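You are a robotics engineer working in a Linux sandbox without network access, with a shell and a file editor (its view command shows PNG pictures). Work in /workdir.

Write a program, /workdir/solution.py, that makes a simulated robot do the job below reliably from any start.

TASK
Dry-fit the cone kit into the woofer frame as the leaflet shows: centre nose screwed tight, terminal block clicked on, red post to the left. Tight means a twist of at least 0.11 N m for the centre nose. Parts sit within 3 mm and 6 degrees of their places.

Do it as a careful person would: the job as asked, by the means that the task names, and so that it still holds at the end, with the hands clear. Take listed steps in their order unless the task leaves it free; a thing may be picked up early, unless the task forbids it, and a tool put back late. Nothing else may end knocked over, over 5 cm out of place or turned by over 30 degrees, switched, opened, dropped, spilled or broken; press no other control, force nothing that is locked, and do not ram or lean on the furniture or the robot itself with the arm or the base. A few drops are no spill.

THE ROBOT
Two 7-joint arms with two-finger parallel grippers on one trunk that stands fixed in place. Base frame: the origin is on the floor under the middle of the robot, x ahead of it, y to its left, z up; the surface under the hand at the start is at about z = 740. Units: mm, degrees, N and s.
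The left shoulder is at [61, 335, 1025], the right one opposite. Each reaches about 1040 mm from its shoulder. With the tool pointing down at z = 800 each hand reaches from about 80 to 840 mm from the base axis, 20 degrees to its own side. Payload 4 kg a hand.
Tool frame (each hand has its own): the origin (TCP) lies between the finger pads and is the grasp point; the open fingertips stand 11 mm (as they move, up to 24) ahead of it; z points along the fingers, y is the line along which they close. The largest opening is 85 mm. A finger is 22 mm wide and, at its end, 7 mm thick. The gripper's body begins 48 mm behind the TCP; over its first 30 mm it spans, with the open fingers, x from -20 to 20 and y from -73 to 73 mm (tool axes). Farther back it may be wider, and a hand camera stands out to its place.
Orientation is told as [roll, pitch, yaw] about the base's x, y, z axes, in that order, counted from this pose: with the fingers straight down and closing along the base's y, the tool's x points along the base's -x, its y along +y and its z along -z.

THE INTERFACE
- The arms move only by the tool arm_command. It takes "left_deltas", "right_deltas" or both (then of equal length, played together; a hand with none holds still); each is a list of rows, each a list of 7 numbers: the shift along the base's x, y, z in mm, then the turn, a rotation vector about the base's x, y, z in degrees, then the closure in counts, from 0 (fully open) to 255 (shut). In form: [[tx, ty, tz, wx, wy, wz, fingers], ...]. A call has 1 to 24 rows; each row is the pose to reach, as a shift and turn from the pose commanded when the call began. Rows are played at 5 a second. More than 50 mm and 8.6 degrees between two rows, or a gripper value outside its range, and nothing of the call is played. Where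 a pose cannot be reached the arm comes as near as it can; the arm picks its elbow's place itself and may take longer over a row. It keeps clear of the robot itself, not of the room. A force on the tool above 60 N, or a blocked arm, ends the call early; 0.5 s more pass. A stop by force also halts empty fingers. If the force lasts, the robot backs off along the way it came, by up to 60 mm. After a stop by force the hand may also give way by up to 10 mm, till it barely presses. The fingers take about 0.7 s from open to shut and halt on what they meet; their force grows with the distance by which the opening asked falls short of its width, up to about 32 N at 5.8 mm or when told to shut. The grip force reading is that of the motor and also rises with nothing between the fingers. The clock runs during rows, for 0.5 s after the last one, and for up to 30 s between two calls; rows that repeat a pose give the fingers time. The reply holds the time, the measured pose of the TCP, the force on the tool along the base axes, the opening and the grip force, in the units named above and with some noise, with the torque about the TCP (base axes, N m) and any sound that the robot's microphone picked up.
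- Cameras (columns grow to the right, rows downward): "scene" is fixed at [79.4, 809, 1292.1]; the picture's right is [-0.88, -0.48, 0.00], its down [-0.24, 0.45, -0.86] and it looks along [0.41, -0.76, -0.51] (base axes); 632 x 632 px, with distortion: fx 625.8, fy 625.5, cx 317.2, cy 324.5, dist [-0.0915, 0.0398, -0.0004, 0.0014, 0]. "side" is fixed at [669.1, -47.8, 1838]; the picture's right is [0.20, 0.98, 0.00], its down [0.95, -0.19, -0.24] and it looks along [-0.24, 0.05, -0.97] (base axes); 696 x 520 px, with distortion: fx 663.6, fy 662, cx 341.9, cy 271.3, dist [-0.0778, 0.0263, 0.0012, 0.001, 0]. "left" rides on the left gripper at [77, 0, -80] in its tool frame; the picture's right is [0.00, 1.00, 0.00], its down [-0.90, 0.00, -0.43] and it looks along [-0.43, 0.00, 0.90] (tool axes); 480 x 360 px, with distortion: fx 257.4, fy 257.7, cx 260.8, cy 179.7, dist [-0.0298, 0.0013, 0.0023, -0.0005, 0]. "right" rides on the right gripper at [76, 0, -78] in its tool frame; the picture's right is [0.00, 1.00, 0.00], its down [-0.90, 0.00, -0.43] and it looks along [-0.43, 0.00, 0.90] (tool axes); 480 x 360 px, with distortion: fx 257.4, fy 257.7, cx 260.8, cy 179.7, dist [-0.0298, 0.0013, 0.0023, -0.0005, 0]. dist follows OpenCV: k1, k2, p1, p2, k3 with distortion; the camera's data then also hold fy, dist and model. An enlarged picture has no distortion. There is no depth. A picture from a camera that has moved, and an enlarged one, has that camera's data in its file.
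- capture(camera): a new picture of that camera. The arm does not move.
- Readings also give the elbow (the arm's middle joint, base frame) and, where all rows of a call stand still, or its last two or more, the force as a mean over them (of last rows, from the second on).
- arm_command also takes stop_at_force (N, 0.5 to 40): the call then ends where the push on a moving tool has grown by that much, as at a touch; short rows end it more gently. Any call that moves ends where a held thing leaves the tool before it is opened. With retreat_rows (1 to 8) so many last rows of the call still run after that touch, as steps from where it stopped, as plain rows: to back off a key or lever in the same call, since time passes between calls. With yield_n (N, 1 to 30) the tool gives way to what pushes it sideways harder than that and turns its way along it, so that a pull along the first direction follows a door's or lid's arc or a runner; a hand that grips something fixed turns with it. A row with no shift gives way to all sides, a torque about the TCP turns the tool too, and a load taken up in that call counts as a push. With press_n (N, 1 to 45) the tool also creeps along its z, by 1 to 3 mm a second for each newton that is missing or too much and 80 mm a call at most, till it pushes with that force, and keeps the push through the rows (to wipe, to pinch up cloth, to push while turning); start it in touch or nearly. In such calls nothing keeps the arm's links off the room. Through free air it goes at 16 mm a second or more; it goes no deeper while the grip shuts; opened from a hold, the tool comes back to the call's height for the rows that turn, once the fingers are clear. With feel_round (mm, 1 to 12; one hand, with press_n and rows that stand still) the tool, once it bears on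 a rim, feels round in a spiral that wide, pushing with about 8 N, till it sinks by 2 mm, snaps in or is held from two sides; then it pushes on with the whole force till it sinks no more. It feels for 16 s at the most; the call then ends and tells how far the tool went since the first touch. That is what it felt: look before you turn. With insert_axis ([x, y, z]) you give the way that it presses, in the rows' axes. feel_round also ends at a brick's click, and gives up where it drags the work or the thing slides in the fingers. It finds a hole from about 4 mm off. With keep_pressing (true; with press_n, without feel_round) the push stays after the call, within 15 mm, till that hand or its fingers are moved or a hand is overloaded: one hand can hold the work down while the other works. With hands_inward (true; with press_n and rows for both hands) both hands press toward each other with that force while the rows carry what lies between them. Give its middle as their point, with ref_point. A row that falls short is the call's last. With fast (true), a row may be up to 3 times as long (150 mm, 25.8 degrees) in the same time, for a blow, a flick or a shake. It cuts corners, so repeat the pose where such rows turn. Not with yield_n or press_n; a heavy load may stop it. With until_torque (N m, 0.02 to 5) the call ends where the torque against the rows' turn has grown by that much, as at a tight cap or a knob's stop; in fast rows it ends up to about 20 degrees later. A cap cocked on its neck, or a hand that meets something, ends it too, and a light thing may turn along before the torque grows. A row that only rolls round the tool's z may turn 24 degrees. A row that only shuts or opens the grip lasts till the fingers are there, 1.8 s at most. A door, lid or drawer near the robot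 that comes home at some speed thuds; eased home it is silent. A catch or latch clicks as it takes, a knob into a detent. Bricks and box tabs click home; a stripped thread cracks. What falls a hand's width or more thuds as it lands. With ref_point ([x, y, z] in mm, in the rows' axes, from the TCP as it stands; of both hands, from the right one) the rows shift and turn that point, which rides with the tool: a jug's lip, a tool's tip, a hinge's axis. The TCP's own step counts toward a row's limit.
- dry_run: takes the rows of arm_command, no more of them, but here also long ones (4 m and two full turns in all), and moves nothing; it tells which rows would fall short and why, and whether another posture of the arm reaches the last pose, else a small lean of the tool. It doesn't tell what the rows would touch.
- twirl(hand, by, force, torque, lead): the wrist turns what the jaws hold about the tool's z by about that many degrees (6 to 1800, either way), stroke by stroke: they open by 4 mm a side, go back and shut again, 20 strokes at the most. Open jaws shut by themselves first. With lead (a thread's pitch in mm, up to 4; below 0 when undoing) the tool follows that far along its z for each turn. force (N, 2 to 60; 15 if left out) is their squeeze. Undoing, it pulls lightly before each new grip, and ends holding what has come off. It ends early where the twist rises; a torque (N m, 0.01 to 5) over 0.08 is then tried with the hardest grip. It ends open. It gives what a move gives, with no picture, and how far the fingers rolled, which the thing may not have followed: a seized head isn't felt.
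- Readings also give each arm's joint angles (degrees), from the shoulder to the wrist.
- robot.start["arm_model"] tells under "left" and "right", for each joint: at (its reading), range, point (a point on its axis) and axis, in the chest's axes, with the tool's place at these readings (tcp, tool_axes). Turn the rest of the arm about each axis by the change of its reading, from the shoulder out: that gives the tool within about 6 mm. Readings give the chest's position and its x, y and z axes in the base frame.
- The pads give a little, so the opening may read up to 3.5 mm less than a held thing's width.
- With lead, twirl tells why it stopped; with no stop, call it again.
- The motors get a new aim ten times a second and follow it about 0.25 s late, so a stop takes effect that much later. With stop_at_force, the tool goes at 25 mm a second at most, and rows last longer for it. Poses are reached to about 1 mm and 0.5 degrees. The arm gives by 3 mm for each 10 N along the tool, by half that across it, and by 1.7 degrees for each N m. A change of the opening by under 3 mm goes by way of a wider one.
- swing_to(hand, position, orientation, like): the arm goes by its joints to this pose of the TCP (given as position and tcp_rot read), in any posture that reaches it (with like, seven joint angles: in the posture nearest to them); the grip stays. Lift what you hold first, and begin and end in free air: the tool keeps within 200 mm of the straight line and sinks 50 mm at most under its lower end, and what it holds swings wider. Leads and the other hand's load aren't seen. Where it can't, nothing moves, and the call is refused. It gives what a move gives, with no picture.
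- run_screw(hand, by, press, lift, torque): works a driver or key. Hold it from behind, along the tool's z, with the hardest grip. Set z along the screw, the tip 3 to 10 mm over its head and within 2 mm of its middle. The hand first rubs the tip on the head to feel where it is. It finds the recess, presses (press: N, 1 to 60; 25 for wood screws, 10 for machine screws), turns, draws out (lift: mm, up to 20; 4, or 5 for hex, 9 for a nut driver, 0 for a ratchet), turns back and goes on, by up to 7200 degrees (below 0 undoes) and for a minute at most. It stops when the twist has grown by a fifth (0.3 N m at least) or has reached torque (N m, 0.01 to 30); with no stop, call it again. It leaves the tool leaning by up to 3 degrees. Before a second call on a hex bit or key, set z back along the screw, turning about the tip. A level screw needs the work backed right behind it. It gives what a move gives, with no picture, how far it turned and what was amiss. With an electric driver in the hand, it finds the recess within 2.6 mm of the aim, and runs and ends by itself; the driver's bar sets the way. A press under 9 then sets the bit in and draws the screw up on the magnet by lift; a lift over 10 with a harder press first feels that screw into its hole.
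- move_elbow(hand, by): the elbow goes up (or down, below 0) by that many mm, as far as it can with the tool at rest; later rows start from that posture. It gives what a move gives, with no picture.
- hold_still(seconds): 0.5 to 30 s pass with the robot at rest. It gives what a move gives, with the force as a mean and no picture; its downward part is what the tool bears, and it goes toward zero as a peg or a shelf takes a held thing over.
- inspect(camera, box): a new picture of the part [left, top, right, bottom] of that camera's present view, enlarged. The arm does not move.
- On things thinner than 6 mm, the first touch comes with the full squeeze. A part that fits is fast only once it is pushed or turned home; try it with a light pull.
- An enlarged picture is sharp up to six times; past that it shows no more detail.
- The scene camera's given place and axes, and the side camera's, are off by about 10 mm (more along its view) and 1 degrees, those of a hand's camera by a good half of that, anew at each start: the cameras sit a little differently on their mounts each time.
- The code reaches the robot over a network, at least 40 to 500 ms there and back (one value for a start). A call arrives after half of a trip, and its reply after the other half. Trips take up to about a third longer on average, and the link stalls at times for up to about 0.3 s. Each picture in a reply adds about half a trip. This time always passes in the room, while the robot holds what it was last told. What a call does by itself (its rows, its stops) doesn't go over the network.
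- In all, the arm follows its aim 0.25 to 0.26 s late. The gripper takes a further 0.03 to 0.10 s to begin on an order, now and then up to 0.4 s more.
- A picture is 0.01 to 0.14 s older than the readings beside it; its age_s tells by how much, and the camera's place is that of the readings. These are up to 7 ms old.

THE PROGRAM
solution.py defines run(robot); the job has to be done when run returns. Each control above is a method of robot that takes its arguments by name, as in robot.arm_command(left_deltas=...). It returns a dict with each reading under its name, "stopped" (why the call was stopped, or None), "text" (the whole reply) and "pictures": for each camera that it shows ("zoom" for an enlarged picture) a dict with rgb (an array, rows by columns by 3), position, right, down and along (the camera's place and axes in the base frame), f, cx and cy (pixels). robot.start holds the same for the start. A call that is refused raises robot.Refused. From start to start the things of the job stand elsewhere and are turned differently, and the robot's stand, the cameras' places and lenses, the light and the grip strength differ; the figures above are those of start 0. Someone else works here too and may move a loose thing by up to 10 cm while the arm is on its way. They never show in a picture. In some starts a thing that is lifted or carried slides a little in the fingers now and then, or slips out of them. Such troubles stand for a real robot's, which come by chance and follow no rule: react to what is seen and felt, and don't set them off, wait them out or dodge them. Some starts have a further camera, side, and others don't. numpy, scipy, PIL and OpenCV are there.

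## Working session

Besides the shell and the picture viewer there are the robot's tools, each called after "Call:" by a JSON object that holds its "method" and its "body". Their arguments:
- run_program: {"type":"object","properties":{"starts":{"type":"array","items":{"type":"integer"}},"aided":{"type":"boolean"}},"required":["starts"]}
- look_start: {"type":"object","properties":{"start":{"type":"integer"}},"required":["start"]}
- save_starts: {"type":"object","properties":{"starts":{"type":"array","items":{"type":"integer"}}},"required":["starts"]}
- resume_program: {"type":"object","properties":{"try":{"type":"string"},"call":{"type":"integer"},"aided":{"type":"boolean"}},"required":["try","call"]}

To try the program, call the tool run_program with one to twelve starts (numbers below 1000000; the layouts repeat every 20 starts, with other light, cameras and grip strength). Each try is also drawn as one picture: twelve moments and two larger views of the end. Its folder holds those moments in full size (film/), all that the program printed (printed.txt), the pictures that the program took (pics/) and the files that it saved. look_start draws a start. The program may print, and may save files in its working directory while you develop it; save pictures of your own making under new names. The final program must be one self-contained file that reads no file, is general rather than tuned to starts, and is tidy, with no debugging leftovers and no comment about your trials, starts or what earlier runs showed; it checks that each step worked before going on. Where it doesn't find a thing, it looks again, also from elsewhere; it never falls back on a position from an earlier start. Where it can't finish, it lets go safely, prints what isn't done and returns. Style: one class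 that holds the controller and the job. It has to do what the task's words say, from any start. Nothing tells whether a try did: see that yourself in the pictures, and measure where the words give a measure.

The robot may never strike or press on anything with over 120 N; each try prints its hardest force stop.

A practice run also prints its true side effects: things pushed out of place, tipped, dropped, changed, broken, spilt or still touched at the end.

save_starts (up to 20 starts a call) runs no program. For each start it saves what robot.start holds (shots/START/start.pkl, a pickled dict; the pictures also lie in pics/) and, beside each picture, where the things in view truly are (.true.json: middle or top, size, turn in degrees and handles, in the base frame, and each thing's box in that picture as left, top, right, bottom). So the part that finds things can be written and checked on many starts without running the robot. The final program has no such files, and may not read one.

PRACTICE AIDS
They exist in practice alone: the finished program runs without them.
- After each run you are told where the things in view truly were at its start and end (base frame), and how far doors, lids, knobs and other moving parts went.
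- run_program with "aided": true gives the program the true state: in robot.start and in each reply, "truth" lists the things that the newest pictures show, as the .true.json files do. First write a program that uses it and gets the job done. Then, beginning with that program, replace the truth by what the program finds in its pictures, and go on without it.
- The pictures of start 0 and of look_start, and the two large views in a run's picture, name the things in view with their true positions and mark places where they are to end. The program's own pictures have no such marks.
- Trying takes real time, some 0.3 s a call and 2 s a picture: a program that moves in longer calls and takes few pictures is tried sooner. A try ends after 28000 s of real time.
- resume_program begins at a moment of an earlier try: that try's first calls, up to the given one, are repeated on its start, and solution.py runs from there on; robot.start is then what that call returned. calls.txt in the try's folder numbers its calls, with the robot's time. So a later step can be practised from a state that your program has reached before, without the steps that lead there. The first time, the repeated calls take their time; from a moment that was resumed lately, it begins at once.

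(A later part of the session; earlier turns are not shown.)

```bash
        self.table = None           # the corners of an area that is surely table
        self.bad_grips = []         # hands and tool poses that did not get their part
        self.sounds = ""
        np.set_printoptions(suppress=True, linewidth=200)  #D

    # ------------------------------------------------------------ moving

    def reading(self, hand):
        """The measured tool pose. Its yaw counts whole turns of the wrist, as the last joint tells them."""
        position = np.array(self.state[hand + "_position"], float)
        roll, pitch, yaw = self.state[hand + "_tcp_rot"]
        forearm = apply(tool_pose(position, yaw, pitch, roll), [0, 0, -WRIST_BEHIND_TCP]) - self.state[hand + "_elbow"]
        last_joint = self.state[hand + "_joint angles"][6]
        wound = np.degrees(np.arctan2(forearm[1], forearm[0])) + SIDE[hand] * (180 - last_joint)
        return np.array([*position, wound + wrapped(yaw - wound), pitch, roll])

    def tool(self, hand):
        return tool_at(self.reading(hand))

    def easy_yaw(self, hand, position):
        """The yaw at which the wrist is in the middle of its range; it turns 155 degrees either way."""
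        away = position - self.shoulder[hand]
        return np.degrees(np.arctan2(away[1], away[0])) + SIDE[hand] * 174

    def within_reach(self, hand, tool):
        """The tool pose, leaning about its TCP as far as the arm's reach makes necessary."""
        axis = np.cross(tool[:3, 3] - self.shoulder[hand], UP)
        lean = cv2.Rodrigues(np.radians(0.25) * axis / norm(axis))[0]
        tool = tool.copy()
        for _ in range(140):
            reach = norm(tool[:3, 3] - WRIST_BEHIND_TCP * tool[:3, 2] - self.shoulder[hand])
            if WRIST_NEAREST <= reach <= WRIST_FARTHEST:
                break
            tool[:3, :3] = (lean if reach > WRIST_FARTHEST else lean.T) @ tool[:3, :3]
        return tool

    def lean_for(self, hand, tool):
        return tilt_of(np.linalg.inv(tool) @ self.within_reach(hand, tool))

    def merit(self, hand, tool, boxes, obstacles, wish=None):
        """How good a tool pose is: its room up to 20 mm, less the lean and the turn that it takes."""
        leaning, easy = self.within_reach(hand, tool), self.easy_yaw(hand, tool[:3, 3])
        sideways, lean = np.degrees(norm((leaning - tool)[:3, 1:3].T))
        yaw = coordinates(tool, easy)[3]
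        turn = abs(yaw - (self.aim[hand][3] if wish is None else wish))
        room = clearance(leaning, boxes, obstacles)
        return (min(room, 20) + 3 * min(room - 4, 0) - 0.01 * turn - 0.3 * lean - 2 * sideways
                - 100 * (abs(yaw - easy) > 156))

    def accept(self, reply):
        self.state = reply
        self.sounds += str(reply.get("heard") or "")

    def play(self, hand, path, **options):
        """Sends one call's rows and follows the commanded pose. True if nothing stopped the call."""
        start = self.aim[hand]
        closure = np.interp(self.opening[hand], [0, 9, 18.3, 35, 52.3, 85], [255, 230, 200, 150, 100, 0])
        turns = [Rotation.from_matrix(tool_at(point)[:3, :3] @ tool_at(start)[:3, :3].T) for point in path]
        rows = [[*(point - start)[:3], *turn.as_rotvec(degrees=True), closure] for point, turn in zip(path, turns)]
        self.accept(self.robot.arm_command(**{hand + "_deltas": np.array(rows).tolist()}, **options))
        now, way, text = self.reading(hand), path[-1] - start, self.state["text"]
        if "row's line" in text and norm(way[:3]) > 1:
            self.aim[hand] = start + way * ((now - start)[:3] @ way[:3]) / (way[:3] @ way[:3])
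        elif self.state["stopped"] or "commanded pose" in text:
            self.aim[hand] = now
            if not options or 'left the tool' in text: print('   STOP', hand, self.state['t'], now.round(1), self.state[hand + '_width'], self.state['stopped'], self.state.get('heard'))  #D
        elif "press_n" in options:
            self.aim[hand] = now - np.append(0.3 * self.state[hand + "_contact_force"][2] * UP, np.zeros(3))
        else:
            at_rest = len(path) > 1 and np.array_equal(path[-1], path[-2])
            self.aim[hand] = path[-1] + at_rest * np.where(abs(now - path[-1]) > 2.5, 1.0, 0.25) * (now - path[-1])
            if at_rest and abs(now - path[-1]).max() > 3.5: print('   OFF', hand, self.state['t'], (now - path[-1]).round(1), self.state[hand + '_joint angles'])  #D
        self.ext = getattr(self, 'ext', [0, 0]); self.ext = [min(self.ext[0], self.state['right_elbow'][1]), max(self.ext[1], abs(self.state[hand + '_joint angles'][6]))]  #D
        return not self.state["stopped"]

    def move(self, hand, goal, step=38.0, rest=1, **options):
        """Goes straight to goal, a tool pose or its coordinates. True if nothing stopped it."""
        start = self.aim[hand]
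        goal = coordinates(goal, start[3]) if goal.ndim == 2 else goal
        length = max(norm((goal - start)[:3]) / step, abs(goal - start)[3:].sum() / 7.8)
        calls = int(length / 19) + 1
        count = int(length / calls) + 1
        speeds = np.ones(count) if options or length < 1 else np.array([0.4, *np.ones(count - 1), 0.45, 0.15])
        for call in range(calls):
            shares = (call + np.cumsum(speeds) / speeds.sum()) / calls
            points = [start + share * (goal - start) for share in shares]
            path = [coordinates(self.within_reach(hand, tool_at(point)), point[3]) for point in points]
            if not self.play(hand, path + path[-1:] * rest * (call == calls - 1), **options):
                return False
        return True

    def settle(self, hand, tool):
        """Goes to a tool pose close by, and again while the arm stands off to the side."""
        for _ in range(3):
            if not self.move(hand, tool, step=10) or norm((self.tool(hand) - tool)[:2, 3]) < 0.7:
                break

    def rise(self, hand, by, **options):
        return self.move(hand, shifted(tool_at(self.aim[hand]), by * UP), **options)

    def set_fingers(self, hand, opening):
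        self.opening[hand] = opening
        self.play(hand, [self.aim[hand]])

    def obstacles(self, hand, but=None):
        on_frame = np.vstack([FRAME_BODY, *map(body_of, self.fitted)])
        return np.vstack([self.fixtures, apply(self.frame[hand], on_frame),
                          *(body_of(item) for item in self.loose if item is not but)])

    def outline_of_hand(self, hand):
        boxes = hand_boxes(max(self.opening[hand], self.state[hand + "_width"]))
        if self.load:
            boxes.append((body_of(self.load).min(0), body_of(self.load).max(0), 0))
        return boxes

    def carrying_height(self, hand, tool):
        """The TCP's height at which the hand, turned like tool, passes over the frame and all on it."""
        top = max([84, *(body_of(item)[:, 2].max() for item in self.fitted)])
        return self.frame[hand][2, 3] + top + 22 + tool[2, 3] - lowest(tool, self.outline_of_hand(hand))

    def travel(self, hand, tool, rest=2):
        """Goes up, across and down to a tool pose, by the first way that keeps clear of all that is known.

        Below the carrying height it feels its way down. True if it got there.
        """
        goal = coordinates(tool, self.easy_yaw(hand, tool[:3, 3]))
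        boxes, obstacles = self.outline_of_hand(hand), self.obstacles(hand)
        floor = max(self.carrying_height(hand, end) for end in (tool, self.tool(hand)))
        best, way = -np.inf, None
        for higher, nearer in ((0, 0), (0, 70), (60, 0), (60, 70), (0, 150), (60, 150), (190, 70)):
            first, last = (np.array([*end[:2], max(end[2], floor + higher), *end[3:]]) for end in (self.aim[hand], goal))
            detour = [np.array([max(min(end[0], 400), end[0] - nearer), *end[1:]]) for end in (first, last)]
            stops = [first, *detour, last]
            points = np.vstack([np.linspace(a, b, 24 if norm(b - a) else 1) for a, b in zip(stops, stops[1:])])
            room = np.array([clearance(tool_at(point), boxes, obstacles) for point in points])
            if room.min() > best:
                best, way = room.min(), stops
            if room.min() >= min(16, room[0] - 1, room[-1] - 1):
                break
        if best < 16 or higher or nearer: print('   way', higher, nearer, round(best))  #D
        for stop, before in zip(way, [self.aim[hand], *way]):
            if norm(stop - before) > 0.01 and not self.move(hand, stop, rest=rest * (norm(stop - goal) < 0.01)):
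                return False
        return way[-1][2] == goal[2] or self.move(hand, goal, step=6, rest=rest, stop_at_force=6)

    def park(self, hand):
        self.opening[hand] = 85.0
        aside = np.clip(self.frame[hand][1, 3] + SIDE[hand] * 400, -420, 420)
        self.travel(hand, tool_pose([400, aside, 1010], SIDE[hand] * 90), rest=0)

    def take_turn(self, hand):
        """Lets this hand work, with the other one out of the way."""
        if self.hand != hand:
            self.park(OTHER[hand])
            self.hand = hand

    def hand_for(self, position):
        """The hand that reaches this place and the frame with less lean, or else with less ado."""
        def effort(hand):
            away = (self.frame[hand][:3, 3] - self.shoulder[hand]) * [1, 1, 0]
            far_side = self.frame[hand][:3, 3] + ARC_MIDDLE * away / norm(away) + 105 * UP
            misses = sum(each == hand and norm((tool[:3, 3] - position)[:2]) < 40 for each, tool in self.bad_grips)
            return (1000 * self.lean_for(hand, tool_pose(position + 30 * UP)) - SIDE[hand] * position[1]
                    + 300 * self.lean_for(hand, tool_pose(far_side)) + 200 * (hand != self.hand) + 900 * (misses // 2))

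        return min(SIDE, key=effort)

    # ------------------------------------------------------------ looking

    def view_of(self, hand, picture):
        return make_view(picture, self.mount[hand], self.balance[hand])

    def zoom(self, hand, box):
        self.zooms = getattr(self, 'zooms', -1) + 1  #D
        return self.robot.inspect(camera=hand, box=[int(round(side)) for side in box])["pictures"]["zoom"]

    def photo(self, hand, points, margin):
        """A view from the hand's camera, enlarged to show the points and so many mm round them."""
        whole = self.view_of(hand, self.robot.start["pictures"][hand])
        whole.pose = nudged(self.tool(hand) @ self.camera_seat[hand], self.mount[hand])
        size = np.array(whole.image.shape[1::-1], float)
        pixels = project(whole, points[:, None] + margin * heading(np.arange(0, 360, 30.0))).reshape(-1, 2)
        low, high = pixels.min(0), pixels.max(0)
        half = size * np.clip(((high - low) / size).max(), 1 / 5, 1) / 2
        spot = np.clip((low + high) / 2, half, size - half)
        return self.view_of(hand, self.zoom(hand, [*(spot - half), *(spot + half)]))

    def look_at(self, hand, point, radius, distance, ahead, aside=0.0, pitch=0.0, yaw=None):
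        """Takes the camera to where point lies that far off, so many degrees ahead and aside, for a view."""
        sight = np.array([-np.tan(np.radians(ahead)), np.tan(np.radians(aside)), 1.0])
        offset = distance * sight / norm(sight) + CAMERA_IN_TOOL
        yaw = self.aim[hand][3] if yaw is None else yaw
        self.opening[hand], obstacles = 85.0, self.obstacles(hand)
        tools = [tool_pose(point, yaw + turn, pitch) @ pose_of(-offset) for turn in np.arange(-180, 180, 15)]
        self.travel(hand, max(tools, key=lambda tool: self.merit(hand, tool, hand_boxes(85), obstacles, yaw)))
        return self.photo(hand, point[None], radius)

    def shade(self, hand, behind_load=False):
        """A test for points that the fingers, and if asked their load, hide from the camera."""
        tool, width = self.tool(hand), self.state[hand + "_width"]
        to_tool = np.linalg.inv(tool)

        def hidden(view, points):
            shares = np.linspace(0, 0.8, 60)[:, None, None]
            x, y, z = np.moveaxis(apply(to_tool, points + shares * (view.pose[:3, 3] - points)), -1, 0)
            back = tip_reach(width) - z
            covered = ((abs(x) < 12.5 + 8 * (back > 36)) & (back > -1.5) & (abs(y) < width / 2 + 10 + 0.6 * back)
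                       & (abs(y) > (width / 2 - 1) * (back < 45))).any(0)
            return covered | behind(view, points, apply(tool, body_of(self.load))) if behind_load else covered

        return hidden

    def survey(self):
        """Views of the whole table: each hand looks from its own side and from the middle."""
        views = {}
        for hand in SIDE:
            self.opening[hand] = 85.0
            self.rise(hand, max(0, 1000 - self.aim[hand][2]), rest=0)
            self.move(hand, np.array([500, SIDE[hand] * 310, 1110, SIDE[hand] * 90, 0, 0]), rest=2)
        for hand in SIDE:
            pictures = []
            for aside in (310, 30):
                self.move(hand, np.array([500, SIDE[hand] * aside, 1110, SIDE[hand] * 90, 0, 0]), rest=2)
                pictures += [self.zoom(hand, box) for box in ((0, 0, 330, 250), (150, 0, 480, 250))]
            if hand == "left":
                self.move(hand, np.array([400, 400, 1050, 90, 0, 0]), rest=0)
            table = [plan_view(view, np.array([500, view.pose[1, 3], TABLE_Z]), 130, 6)
                     for view in (self.view_of(hand, picture) for picture in pictures)]
            self.balance[hand] *= TABLE_RGB / np.median(np.vstack([colours[seen] for colours, _, seen in table]), 0)
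            views[hand] = [self.view_of(hand, picture) for picture in pictures]
        self.hand = "right"
        return views

    def calibrate_hand(self, hand):
        """Finds how the hand's camera is mounted, from views of the empty frame. True if they agree."""
        self.take_turn(hand)
        views, sightings, middle = [], [], self.frame[hand][:3, 3]
        for yaw, distance, ahead, aside, pitch in ((70, 260, 14, -20, 0), (60, 210, 14, 20, 22), (150, 260, 14, 20, 0),
                                                   (210, 210, 14, -18, -10), (125, 165, 18, 0, 0)):
            view = self.look_at(hand, middle + RIM_Z * UP, 115, distance, ahead, aside, pitch, SIDE[hand] * yaw)
            pose, quality = find_frame(view, middle, 36, EMPTY_FRAME, np.arange(0.86, 1.15, 0.04))
            self.qs = getattr(self, 'qs', []) + [round(float(quality), 2)]  #D
            if quality > 0.3:
                views.append(view)
                sightings.append(pose)
        if len(views) < 4:
            return False
        mount, frame, error = calibrate(views, sightings)
        print('MOUNT', hand, mount.round(2).tolist(), 'FRAME', frame[:3, 3].round(2).tolist(), round(yaw_of(frame), 2), round(error, 3), self.qs[-5:])  #D
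        if error < 0.6:
            self.mount[hand], self.frame[hand] = mount, frame
        return error < 0.6

    def missing(self, part):
        known = sum(item.part.name == part.name for item in self.loose + self.fitted)
        return sum(step.name == part.name for step in STEPS) - known

    def note_parts(self, views, kinds):
        """Adds parts of these kinds that rest on the table to the loose ones, the best matches first."""
        frame = self.frame[self.hand][:3, 3]
        found = [thing(part, pose, quality) for part in kinds for view in views
                 for pose, quality in find_parts(view, part, frame[2]) if quality > 0.45]
        for item in sorted(found, key=lambda item: (item.part.name == NOSE.name, -item.quality)):
            spot, points = item.pose[:3, 3], body_of(item)[::4, None, :2]
            taken = any(norm(other.pose[:3, 3] - spot) < 12 or norm(points - body_of(other)[:, :2]).min() < 1.5
                        for other in self.loose)
            if self.missing(item.part) and not taken and norm(spot - frame) > 55 and abs(spot[1] - frame[1]) < 530:
                self.loose.append(item)

    def get_bearings(self):
        """Finds the frame and the leaflet, calibrates both cameras and lists the parts."""
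        for _ in range(3):
            views = self.survey()
            both = views["left"] + views["right"]
            frame, quality = max((find_frame(view, np.array([500, 0, TABLE_Z]), 240, EMPTY_FRAME, (0.96, 1.0, 1.04))
                                  for view in both), key=lambda fit: fit[1])
            frame[2, 3] = TABLE_Z
            self.frame = {hand: frame for hand in SIDE}
            leaflet = find_leaflet(both, frame)
            if leaflet is not None:
                self.fixtures = apply(leaflet, leaflet_body())
            if quality > 0.35 and all(self.calibrate_hand(hand) for hand in ("right", "left")):
                break
        else:
            raise RuntimeError("the frame was not found")
        for hand in SIDE:
            for view in views[hand]:
                view.pose = nudged(view.given, self.mount[hand])
        self.note_parts(both, KIT.values())
        self.table = cv2.convexHull(np.float32(self.obstacles(self.hand)[len(self.fixtures):, :2]))
        print('LOOSE', self.state['t'], [(i.part.name[:6], *i.pose[:2, 3].round().astype(int).tolist(), round(float(i.quality), 2)) for i in self.loose], leaflet is not None and leaflet[:2, 3].round())  #D

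    def frame_model(self):
        return shape([FRAME.edges], covers=[body_of(item) for item in self.fitted if item.pose[2, 3] > WOOFER.seat])

    def update_frame(self, hand, pose):
        change = pose[:3, 3] - self.frame[hand][:3, 3]
        self.frame = {each: pose_of(self.frame[each][:3, 3] + change, yaw_of(pose)) for each in SIDE}

    def see_frame(self, hand):
        """Measures the frame anew with the empty hand, looking round for it if it has moved. Gives the view."""
        for attempt in range(4):
            if attempt:
                middle, yaw = self.frame[hand][:3, 3], yaw_of(self.frame[hand])
                view = self.look_at(hand, middle + RIM_Z * UP, 220, 320, 15, yaw=self.aim[hand][3] + SIDE[hand] * 90 * (attempt - 1))
                pose, quality = find_frame(view, middle, 130, self.frame_model(), yaws=yaw + np.arange(-42, 43, 6))
                print('   wide frame', pose[:3, 3].round(1), yaw_of(pose).round(1), quality, self.picno('wide'))  #D
                if quality > 0.4:
                    self.update_frame(hand, pose)
            view = self.look_at(hand, self.frame[hand][:3, 3] + RIM_Z * UP, 112, 230, 15)
            starts = [self.frame[hand] @ pose_of([0, 0, 0], turn) for turn in (0, -3, 3, -7, -12)]
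            pose, quality = best_fit(view, self.frame_model(), starts, [4, 4, 0, 0, 0, 4], hidden=self.shade(hand))
            self.dbg = f'frame q{quality:.2f} {(pose[:2, 3] - self.frame[hand][:2, 3]).round(1)} {yaw_of(pose):.1f}'  #D
            if quality > 0.45:
                self.update_frame(hand, pose)
                return view
            print('   ', self.dbg, self.picno('noframe'))  #D
        raise RuntimeError("the frame was lost from sight")

    def measure_frame(self, hand):
        """Sees where the frame stands under the load. False if it is not about where it was."""
        view = self.photo(hand, apply(self.frame[hand], [RIM_Z * UP]), 110)
        pose, quality = best_fit(view, self.frame_model(), round_about(self.frame[hand], 2), [1.5, 1.5, 0, 0, 0, 0.3],
                                 (2, 1, 0.6), self.shade(hand, behind_load=True))
        print(f'   frame q{quality:.2f}', (pose[:2, 3] - self.frame[hand][:2, 3]).round(1), round(yaw_of(pose) - yaw_of(self.frame[hand]), 1), 'yaw', round(self.aim[hand][3]), self.picno('frame'))  #D
        if quality > 0.38:
            self.update_frame(hand, pose)
        return quality > 0.38

    def search(self, part, spots):
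        """Looks for a part, standing or fallen: round the spots where it has been, then all over the table."""
        kinds = [part, *(each for each in FALLEN if each.name == part.name)]
        looks = [(spot, side) for side in (0, 1) for spot in spots] + [(None, 0)] * 2
        for spot, side in looks:
            if not self.missing(part):
                return
            if spot is None:
                views = self.survey()
                self.loose = []
                self.note_parts(views["left"] + views["right"], [*KIT.values(), *FALLEN])
            else:
                point = np.array([*spot[:2], self.frame[self.hand][2, 3]])
                hand = self.hand_for(point)
                self.take_turn(hand)
                yaw = self.easy_yaw(hand, point) + SIDE[hand] * (120 if side else -120)
                self.note_parts([self.look_at(hand, point, 170, 360, 13, yaw=yaw)], kinds)
            print('   search', part.name, None if spot is None else spot.round(), [(i.pose[:2, 3].round(), i.part.rest is not None, round(float(i.quality), 2)) for i in self.loose if i.part.name == part.name], self.picno('search'))  #D

    # ------------------------------------------------------------ picking up and putting down

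    def holding(self, hand):
        return (abs(self.state[hand + "_width"] - self.load.part.width) < 3.6 and self.state[hand + "_grip_force"] > 8
                and "left the tool" not in (self.state["stopped"] or ""))

    def best_grip(self, hand, item):
        """The grip, in the part's axes, with most room among those not yet tried in vain; and its merit."""
        boxes, obstacles = hand_boxes(item.part.width + item.part.spare), self.obstacles(hand, item)
        obstacles = obstacles[norm((obstacles - item.pose[:3, 3])[:, :2]) < 330]
        rated = []
        for grip, cost in grips_for(item.part):
            tool = item.pose @ grip
            cost += 12 * sum(norm((tool - bad)[:3, 3]) < 8 and tool[:3, 0] @ bad[:3, 0] > 0.8 for _, bad in self.bad_grips)
            rated.append((grip, self.merit(hand, tool, boxes, np.vstack([obstacles, np.zeros(3)])) - cost))
        return max(rated, key=lambda pair: pair[1])

    def pick(self, hand, item):
        """Grips a part and makes it the load. False if it is not where it was thought to be, or not caught."""
        part, (grip, _) = item.part, self.best_grip(hand, item)
        self.opening[hand], over = part.width + part.spare, part.height - part.tips
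        room = clearance(item.pose @ grip, hand_boxes(self.opening[hand]), self.obstacles(hand, item))  #D
        self.bad_grips.append((hand, item.pose @ grip))
        if not self.travel(hand, shifted(item.pose @ grip, (over + 12) * UP)):
            print('   no way', self.reading(hand).round(1), self.state['stopped'])  #D
            return False
        view = self.photo(hand, body_of(item), 20)
        perched = item.pose[2, 3] > self.frame[hand][2, 3] + 5
        spread = [8, 8, 2 * perched, 3 * perched, 3 * perched, 0 if part.closing is None else 8]
        pose, quality = best_fit(view, part.model, round_about(item.pose, 4), spread, hidden=self.shade(hand))
        print(part.name, hand, 't', self.state['t'], 'at', self.aim[hand].round(), 'grip', coordinates(grip, 0).round(), 'room', round(room), f'look q{quality:.2f}', (pose[:2, 3] - item.pose[:2, 3]).round(1), self.picno('look'))  #D
        if quality < 0.45:
            return False
        item.pose = pose
        self.move(hand, shifted(pose @ grip, (over + 4) * UP), step=10, rest=0)
        self.move(hand, pose @ grip, step=5, stop_at_force=4)
        if norm(self.reading(hand)[:3] - (pose @ grip)[:3, 3]) > 3:
            print('   blocked', self.reading(hand).round(1), (pose @ grip)[:3, 3].round(1), self.state['stopped'])  #D
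            return False
        self.loose = [other for other in self.loose if other is not item]
        if not self.grip(hand, part, pose):
            return False
        self.bad_grips.pop()
        return True

    def grip(self, hand, part, pose):
        """Shuts the fingers on a part at that pose, which centres it and squares it up. True if it is held."""
        self.set_fingers(hand, part.width - part.squeeze)
        held, tips = np.linalg.inv(self.tool(hand)) @ pose, tip_reach(part.width) * UP
        held = pose_of(tips, roll=np.degrees(np.arcsin(held[1, 2])) * np.sign(held[2, 2])) @ shifted(held, -tips)
        strip = held[1, 3] if part is not ARC else (np.sign(held[1, 0]) * ARC_MIDDLE + apply(held, [-ARC_MIDDLE, 0, 0])[1])
        self.load = thing(part, shifted(held, [0, -strip, 0]))
        if not self.holding(hand):
            print('   not held', self.state[hand + '_width'], self.state[hand + '_grip_force'])  #D
            return False
        level, free = self.sight_load(hand)
        self.load.pose = level.pose if level.quality > 0.45 else self.load.pose
        self.load.bias = np.linalg.inv(free.pose) @ level.pose if level.quality > 0.45 else np.eye(4)
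        return True

    def sight_load(self, hand):
        """The load as the camera sees it: once at its known depth and lean in the fingers, once with both free."""
        part, tool = self.load.part, self.tool(hand)
        view = self.photo(hand, apply(tool, body_of(self.load)), 8)
        model, hidden, turn = placed(part.model, self.load.pose), self.shade(hand), 0 if part.closing is None else 3
        starts = [tool @ pose_of([shift, 0, 0]) for shift in (0, -2, 2, -4, 4)]
        level = best_fit(view, model, starts, [2, 2, 0, 0, 0, turn], (2, 1, 0.6), hidden)
        free = best_fit(view, model, [level[0], *starts], [2, 2, 2, 0, 3, turn], (3, 1.5, 1, 0.6), hidden)
        if free[1] < 0.6:
            starts = [free[0]] + [tool @ pose_of([x, 0, z], pitch=pitch)
                                  for x in (-6, 0, 6) for z in (0, 5, 10) for pitch in (-14, 0, 14)]
            free = best_fit(view, model, starts, [4, 2, 4, 0, 8, turn], (5, 3, 1.5, 1, 0.6), hidden)
        d = lambda p: np.r_[(np.linalg.inv(tool) @ p)[:3, 3], Rotation.from_matrix(tool[:3, :3].T @ p[:3, :3]).as_rotvec(degrees=True)].round(1)  #D
        print('   hand', self.state[hand + '_width'], f'q{level[1]:.2f}', d(level[0])[[0, 1, 5]], f'free q{free[1]:.2f}', d(free[0])[[0, 1, 2, 4, 5]], self.picno('hand'))  #D
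        return [thing(part, np.linalg.inv(tool) @ pose @ self.load.pose, quality) for pose, quality in (level, free)]

    def measure_load(self, hand):
        """Sees how the part lies in the fingers now. False if it is not seen there."""
        level, free = self.sight_load(hand)
        slid = free.pose @ self.load.bias
        change = np.linalg.inv(self.load.pose) @ slid
        if free.quality > max(0.45, level.quality + 0.1) and (abs(change[2, 3]) > 1.8 or tilt_of(change) > 2.5):
            print('   SLID', change[:3, 3].round(1), tilt_of(change).round(1))  #D
            self.load.pose = slid
        elif level.quality > 0.4:
            self.load.pose = level.pose
        return max(level.quality, free.quality) > 0.4

    def let_go(self, hand):
        """Opens the fingers by as much as there is room for and draws them up."""
        if self.load:
            part, self.load = self.load.part, None
            self.set_fingers(hand, part.width + min(part.spare, 8))
        self.rise(hand, max(0, self.carrying_height(hand, self.tool(hand)) - self.aim[hand][2]), step=25, rest=0)

    def free_spot(self, hand, grips):
        """A pose on the table where the load has room, and so has the hand in each of these grips."""
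        part, obstacles = self.load.part, self.obstacles(hand)
        corners, table_z = self.table[:, 0], self.frame[hand][2, 3]
        spots = [spot for spot in cuboid((*corners.min(0), table_z), (*corners.max(0), table_z), 25)
                 if cv2.pointPolygonTest(self.table, spot[:2].tolist(), True) > min(part.radius, 45)]

        def appeal(spot):
            both_reach = all(self.lean_for(each, tool_pose(spot + 30 * UP)) < 0.1 for each in SIDE)
            room = min(norm((obstacles - spot)[:, :2]).min() - part.radius, 90)
            return room + 30 * both_reach - 0.05 * norm((spot - self.aim[hand][:3])[:2])

        def merit(pose):
            sideways = abs(pose[:2, 1] @ (pose[:3, 3] - self.shoulder[hand])[:2]) / norm((pose[:3, 3] - self.shoulder[hand])[:2])
            return (min(self.merit(hand, pose @ grip, hand_boxes(part.width + part.spare), obstacles)
                        - 10 * self.lean_for(hand, pose @ grip) for grip in grips)
                    + 0.3 * appeal(pose[:3, 3]) + 25 * sideways * (len(grips) > 1))

        return max((pose_of(spot, yaw) for spot in sorted(spots, key=appeal)[-12:] for yaw in range(0, 360, 30)), key=merit)

    def touch_down(self, hand, pose):
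        """Lowers the load onto the table at that pose and opens the fingers. True if it got there."""
        part, tool = self.load.part, pose @ np.linalg.inv(self.load.pose)
        self.move(hand, shifted(tool, -6 * UP), step=2.5, stop_at_force=2.5)
        print('   down', self.state['t'], (self.reading(hand) - coordinates(tool, self.aim[hand][3])).round(1), self.state[hand + '_joint angles'], self.state[hand + '_width'], self.state['stopped'])  #D
        landed = self.holding(hand) and self.foot_height(hand) < 8
        self.load = None
        self.set_fingers(hand, part.width + part.spare)
        return landed

    def set_down(self, hand):
        """Puts the load on a free spot of the table. A part that had fallen over is stood up there.

        For that the fingers grip it anew, leaning toward its top, and swing over by a quarter turn.
        """
        part, upright = self.load.part, KIT[self.load.part.name]
        grips = [np.linalg.inv(self.load.pose)]
        if part.rest is not None:
            yaw, pitch = (180, -35) if grips[0][0, 0] > 0 else (0, 55)
            regrip = grip_pose(part, yaw, pitch)
            standing = pose_of([part.rest[2, 3], 0, 0]) @ np.linalg.inv(part.rest)
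            grips += [regrip, standing @ regrip]
        spot = self.free_spot(hand, grips)
        print('   set down', spot[:3, 3].round(), yaw_of(spot).round(), [coordinates(g, 0).round() for g in grips], self.state['t'])  #D
        landed = self.travel(hand, shifted(spot @ grips[0], 12 * UP), rest=0) and self.touch_down(hand, spot)
        if landed and part.rest is not None:
            self.move(hand, shifted(spot @ regrip, 5 * UP), step=5, rest=0)
            self.move(hand, spot @ regrip, step=2.5, stop_at_force=4)
            self.set_fingers(hand, part.width - part.squeeze)
            self.load = thing(upright, np.linalg.inv(self.tool(hand)) @ spot @ part.rest)
            spot = spot @ standing @ part.rest
            landed = (self.holding(hand) and self.rise(hand, 35, step=15, rest=0)
                      and self.move(hand, shifted(spot @ np.linalg.inv(self.load.pose), 22 * UP))
                      and self.touch_down(hand, spot))
        if landed:
            self.loose.append(thing(upright, spot))
        self.let_go(hand)

    # ------------------------------------------------------------ fitting

    def places_for(self, part):
        """The poses, in the frame's axes, that are still free for this part."""
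        if part is ARC:
            slots = [pose_of(ARC_MIDDLE * heading(angle) + ARC.seat * UP, angle) for angle in (0.0, 90.0, 180.0, 270.0)]
            return [slot for slot in slots if not any(np.allclose(slot, item.pose) for item in self.fitted)]
        if part is BLOCK:
            return [pose_of([-PIN_RADIUS, 0, BLOCK_HOME_Z])]
        return [pose_of([0, 0, NOSE_TIGHT_Z if part is NOSE else part.seat])]

    def tool_for(self, hand, place, height):
        """The tool pose that holds the load over its place, with its foot that high above the table."""
        return shifted(self.frame[hand] @ place, (height - place[2, 3]) * UP) @ np.linalg.inv(self.load.pose)

    def foot_height(self, hand):
        return (self.tool(hand) @ self.load.pose)[2, 3] - self.frame[hand][2, 3]

    def best_place(self, hand):
        """The place that the hand brings its load to most easily; None if it can't, holding it as it does."""
        part, obstacles = self.load.part, np.vstack([self.fixtures, np.zeros(3)])
        turns = range(0, 360, 15) if part.closing is None else [0]
        places = [place @ pose_of([0, 0, 0], turn) for place in self.places_for(part) for turn in turns]
        tools = [self.tool_for(hand, place, part.entry) for place in places]
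        merits = [self.merit(hand, tool, self.outline_of_hand(hand), obstacles) - 20 * self.lean_for(hand, tool)
                  for tool in tools]
        best = int(np.argmax(merits))
        return places[best] if merits[best] > -10 and self.load.pose[2, 2] < -np.cos(np.radians(7)) else None

    def lower(self, hand, place):
        """Lowers the load to its seat. Where it meets an edge it is lifted and tried at the likeliest other spot."""
        part = self.load.part
        spots = np.stack(np.meshgrid(*[np.arange(-3.5, 3.6, 0.25)] * 2, [0.0]), -1)[:, :, 0]
        belief = np.exp(-0.5 * (norm(spots) / 1.3) ** 2)
        for _ in range(16):
            chance = gaussian_filter(belief, 2.6 * part.play, mode="constant")
            goal = place @ pose_of(spots[np.unravel_index(chance.argmax(), chance.shape)])
            self.settle(hand, self.tool_for(hand, goal, part.entry + 2.5))
            self.move(hand, self.tool_for(hand, goal, max(part.inside - 2, part.seat - 3) - 2 * (part is BLOCK)), step=1.2, stop_at_force=2)
            print('   probe', (np.linalg.inv(place) @ goal)[:2, 3].round(1), self.load_offset(hand, place), self.state[hand + '_width'], self.sounds)  #D
            if not self.holding(hand) or self.foot_height(hand) < part.inside:
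                break
            tried = np.linalg.inv(self.frame[hand] @ place) @ self.tool(hand) @ self.load.pose
            belief[norm((spots - tried[:3, 3])[..., :2]) < part.play] *= 0.15
        if not self.holding(hand) or self.foot_height(hand) > part.inside:
            return False
        for attempt in range(4 if part.closing is None else 0):
            start = min(part.seat + 7, part.inside - 1)
            if self.foot_height(hand) > start + 3:
                self.move(hand, self.tool_for(hand, place, start), step=5, rest=0, stop_at_force=4)
            if self.holding(hand):
                self.settle(hand, self.tool_for(hand, place, start))
                self.move(hand, self.tool_for(hand, place, part.seat - 4), step=1.5, stop_at_force=2.5 + 1.5 * attempt)
            print('   lower', self.load_offset(hand, place), self.state[hand + '_width'], self.sounds)  #D
            if not self.holding(hand) or self.foot_height(hand) < part.seat + 1.8:
                break
        return self.holding(hand) and (part.closing is not None or self.foot_height(hand) < part.seat + 2.8)

    def load_offset(self, hand, place):  #D
        o = np.linalg.inv(self.frame[hand] @ place) @ self.tool(hand) @ self.load.pose  #D
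        return [*o[:2, 3].round(1).tolist(), round(float(yaw_of(o)), 1), round(float(self.foot_height(hand)), 1)]  #D

    def screw_tight(self, hand):
        """Turns the nose down its thread and tightens it. True if it came down and took the full twist."""
        def on_axis(rolled, yaw):
            foot = max(NOSE.seat - rolled / 360, NOSE_TIGHT_Z)
            return np.array([*apply(self.frame[hand], (foot + NOSE.tips + tip_reach(NOSE.width)) * UP), yaw, 0, 0])

        rolled = 0.0
        if self.load.pose[2, 2] > -np.cos(np.radians(1.5)) or abs(self.load.pose[0, 3]) > 1.5:
            self.set_fingers(hand, NOSE.width + 8)
            self.move(hand, on_axis(0, self.aim[hand][3]), step=5)
        for _ in range(7):
            self.accept(self.robot.twirl(hand=hand, by=720, force=20, torque=0.14, lead=1.0))
            self.aim[hand], self.opening[hand] = self.reading(hand), self.state[hand + "_width"]
            rolled += self.state["fingers rolled"]
            print('   twirl', self.state['t'], self.state['fingers rolled'], self.aim[hand].round(1), round(self.foot_height(hand), 1), self.state['stopped'])  #D
            if self.state["stopped"]:
                break
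            self.move(hand, on_axis(rolled, self.aim[hand][3]))
        easy = self.easy_yaw(hand, self.aim[hand][:3])
        self.move(hand, on_axis(rolled, easy + np.clip(self.aim[hand][3] - easy, -110, 140)))
        self.set_fingers(hand, 0)
        self.play(hand, [self.aim[hand]] * 4, press_n=8)
        for _ in range(3):
            before = self.aim[hand][3]  #D
            self.play(hand, [self.aim[hand] - [0, 0, 0, 0.5 * row, 0, 0] for row in range(1, 21)], until_torque=NOSE_TORQUE)
            print('   tighten', round(self.aim[hand][3] - before, 1), self.state[hand + '_moment'], self.state[hand + '_width'], round(self.foot_height(hand), 1), self.state['stopped'], self.sounds)  #D
            if "torque grew" in (self.state["stopped"] or ""):
                return self.holding(hand)
        return False

    def click_on(self, hand):
        """Presses the block onto its pins, feeling for them if need be. True if it clicked."""
        for options in ({"press_n": 10}, {"press_n": 12, "feel_round": 3}, {"press_n": 16}):
            if "snap" not in self.sounds and self.holding(hand):
                self.play(hand, [self.aim[hand]] * 6, **options)
                print('   press', options, round(self.foot_height(hand), 1), self.sounds)  #D
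        return "snap" in self.sounds or self.holding(hand) and self.foot_height(hand) < BLOCK_HOME_Z + 1

    def insert(self, hand, place):
        """Carries the load over its place and fits it. False if it is lost, won't go in or the frame has moved."""
        part = self.load.part
        if not self.travel(hand, self.tool_for(hand, place, part.entry + 14)) or not self.holding(hand):
            return False
        if not (self.measure_load(hand) and self.measure_frame(hand)) or self.best_place(hand) is None:
            return False
        self.sounds = ""
        if not self.lower(hand, place):
            return False
        return self.screw_tight(hand) if part is NOSE else self.click_on(hand) if part is BLOCK else True

    def sits_in(self, hand, view, part, place):
        """Whether the view shows the part in that place."""
        start = self.frame[hand] @ place
        pose, quality = best_fit(view, part.fitted_model, round_about(start, 2),
                                 [2, 2, 0, 0, 0, 0 if part.closing is None else 2], (2, 1, 0.6), self.shade(hand))
        o = np.linalg.inv(start) @ pose; print(f'   check {part.name[:6]} q{quality:.2f}', o[:2, 3].round(1), round(yaw_of(o), 1), self.dbg, self.picno('check'))  #D
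        return quality > 0.4 and norm((pose - start)[:2, 3]) < 3.5

    def find_perched(self, hand, view, part):
        """A part that has come to rest over its place, too high or crooked; None if there is none."""
        starts = [nudged(self.frame[hand] @ shifted(place, rise * UP), np.array([0, 0, 0, *tilt[:2], 0]))
                  for place in self.places_for(part) for rise in np.arange(0, part.entry - place[2, 3] + 6, 6)
                  for tilt in (np.zeros(3), *(12 * heading(np.arange(0, 360, 90.0))))]
        pose, quality = best_fit(view, part.model, starts, [4, 4, 4, 8, 8, 0 if part.closing is None else 6],
                                 (5, 3, 1.5, 0.8, 0.6), self.shade(hand))
        print(f'   perched q{quality:.2f}', (np.linalg.inv(self.frame[hand]) @ pose)[:3, 3].round(1), tilt_of(pose).round(1))  #D
        return thing(part, pose, quality)

    def fit_part(self, part):
        """One step of the leaflet, begun anew when the part has been moved, has slipped or won't go in."""
        spots = []
        for _ in range(8):
            self.search(part, spots)
            items = [item for item in self.loose if item.part.name == part.name]
            if not items:
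                raise RuntimeError(f"the {part.name} was not found")
            item = max(items, key=lambda each: min(self.best_grip(self.hand_for(each.pose[:3, 3]), each)[1], 15)
                       + 3 * (self.hand_for(each.pose[:3, 3]) == self.hand))
            hand = self.hand_for(item.pose[:3, 3])
            self.take_turn(hand)
            spots = [item.pose[:3, 3]]
            if not self.pick(hand, item):
                self.loose = [other for other in self.loose if other is not item]
                self.let_go(hand)
                self.truths(part.name, 'MISSED')  #D
                continue
            place = self.best_place(hand) if item.part is part else None
            done = place is not None and self.insert(hand, place)
            if not done and self.holding(hand):
                self.set_down(hand)
            else:
                self.let_go(hand)
            spots = [self.reading(hand)[:3], *spots][::1 if place is None else -1]
            if place is None:
                self.truths(part.name, 'MOVED')  #D
                continue
            self.fitted.append(thing(part, place))
            view = self.see_frame(hand)
            seated = self.sits_in(hand, view, part, place)
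            self.truths(part.name, (done, seated))  #D
            if seated and (done or part not in (NOSE, BLOCK)):
                return
            self.fitted.pop()
            if self.missing(part):
                perched = self.find_perched(hand, view, part)
                if perched.quality > 0.55:
                    self.loose.append(perched)
        raise RuntimeError(f"the {part.name} could not be fitted")

    def picno(self, tag=''):  #D
        h = self.hand  #D
        self.log = getattr(self, 'log', []) + [dict(tag=tag, n=self.zooms, hand=h, tool=self.tool(h), width=self.state[h + '_width'], mount=self.mount[h], balance=self.balance[h], frame=self.frame[h], load=self.load and (self.load.part.name, self.load.pose), fitted=[(i.part.name, i.pose) for i in self.fitted])]  #D
        __import__('pickle').dump(self.log, open('log.pkl', 'wb'))  #D
        return '#%d' % self.zooms  #D

    def truths(self, name, tag):  #D
        good = tag == (True, True)  #D
        r = self.state if good or 'truth' not in self.robot.start else self.robot.capture(camera='scene')  #D
        f = self.frame[self.hand][:2, 3]  #D
        print('   =>', tag if isinstance(tag, str) else tuple(map(bool, tag)), self.state['t'], [(t['name'][:6], *map(int, t['centre']), int(t['yaw']), t['tilt']) for t in r.get('truth', []) if t['name'] == name and (not good or norm(t['centre'][:2] - f) < 110)], np.round(self.ext))  #D

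    def run(self):
        try:
            self.get_bearings()
            for part in STEPS:
                self.fit_part(part)
            print("The woofer is dry-fitted.")
        except (RuntimeError, self.robot.Refused) as trouble:
            print(f"Stopped: {trouble}. Not done: {', '.join(part.name for part in STEPS[len(self.fitted):])}.")
        if self.load and self.holding(self.hand):
            self.set_down(self.hand)
        if self.frame:
            self.let_go(self.hand)
            self.park(self.hand)


def run(robot):
    WooferJob(robot).run()
E
./build.sh; sed -i 's/j.load=e\[.load.\] and .*/j.load=e["load"] and thing(KIT[e["load"][0]],e["load"][1])/; s/j.fitted=\[Simple.*/j.fitted=[thing(KIT[a],b) for a,b in e["fitted"]]/' lg.py
```

```text
1321 solution.py
```

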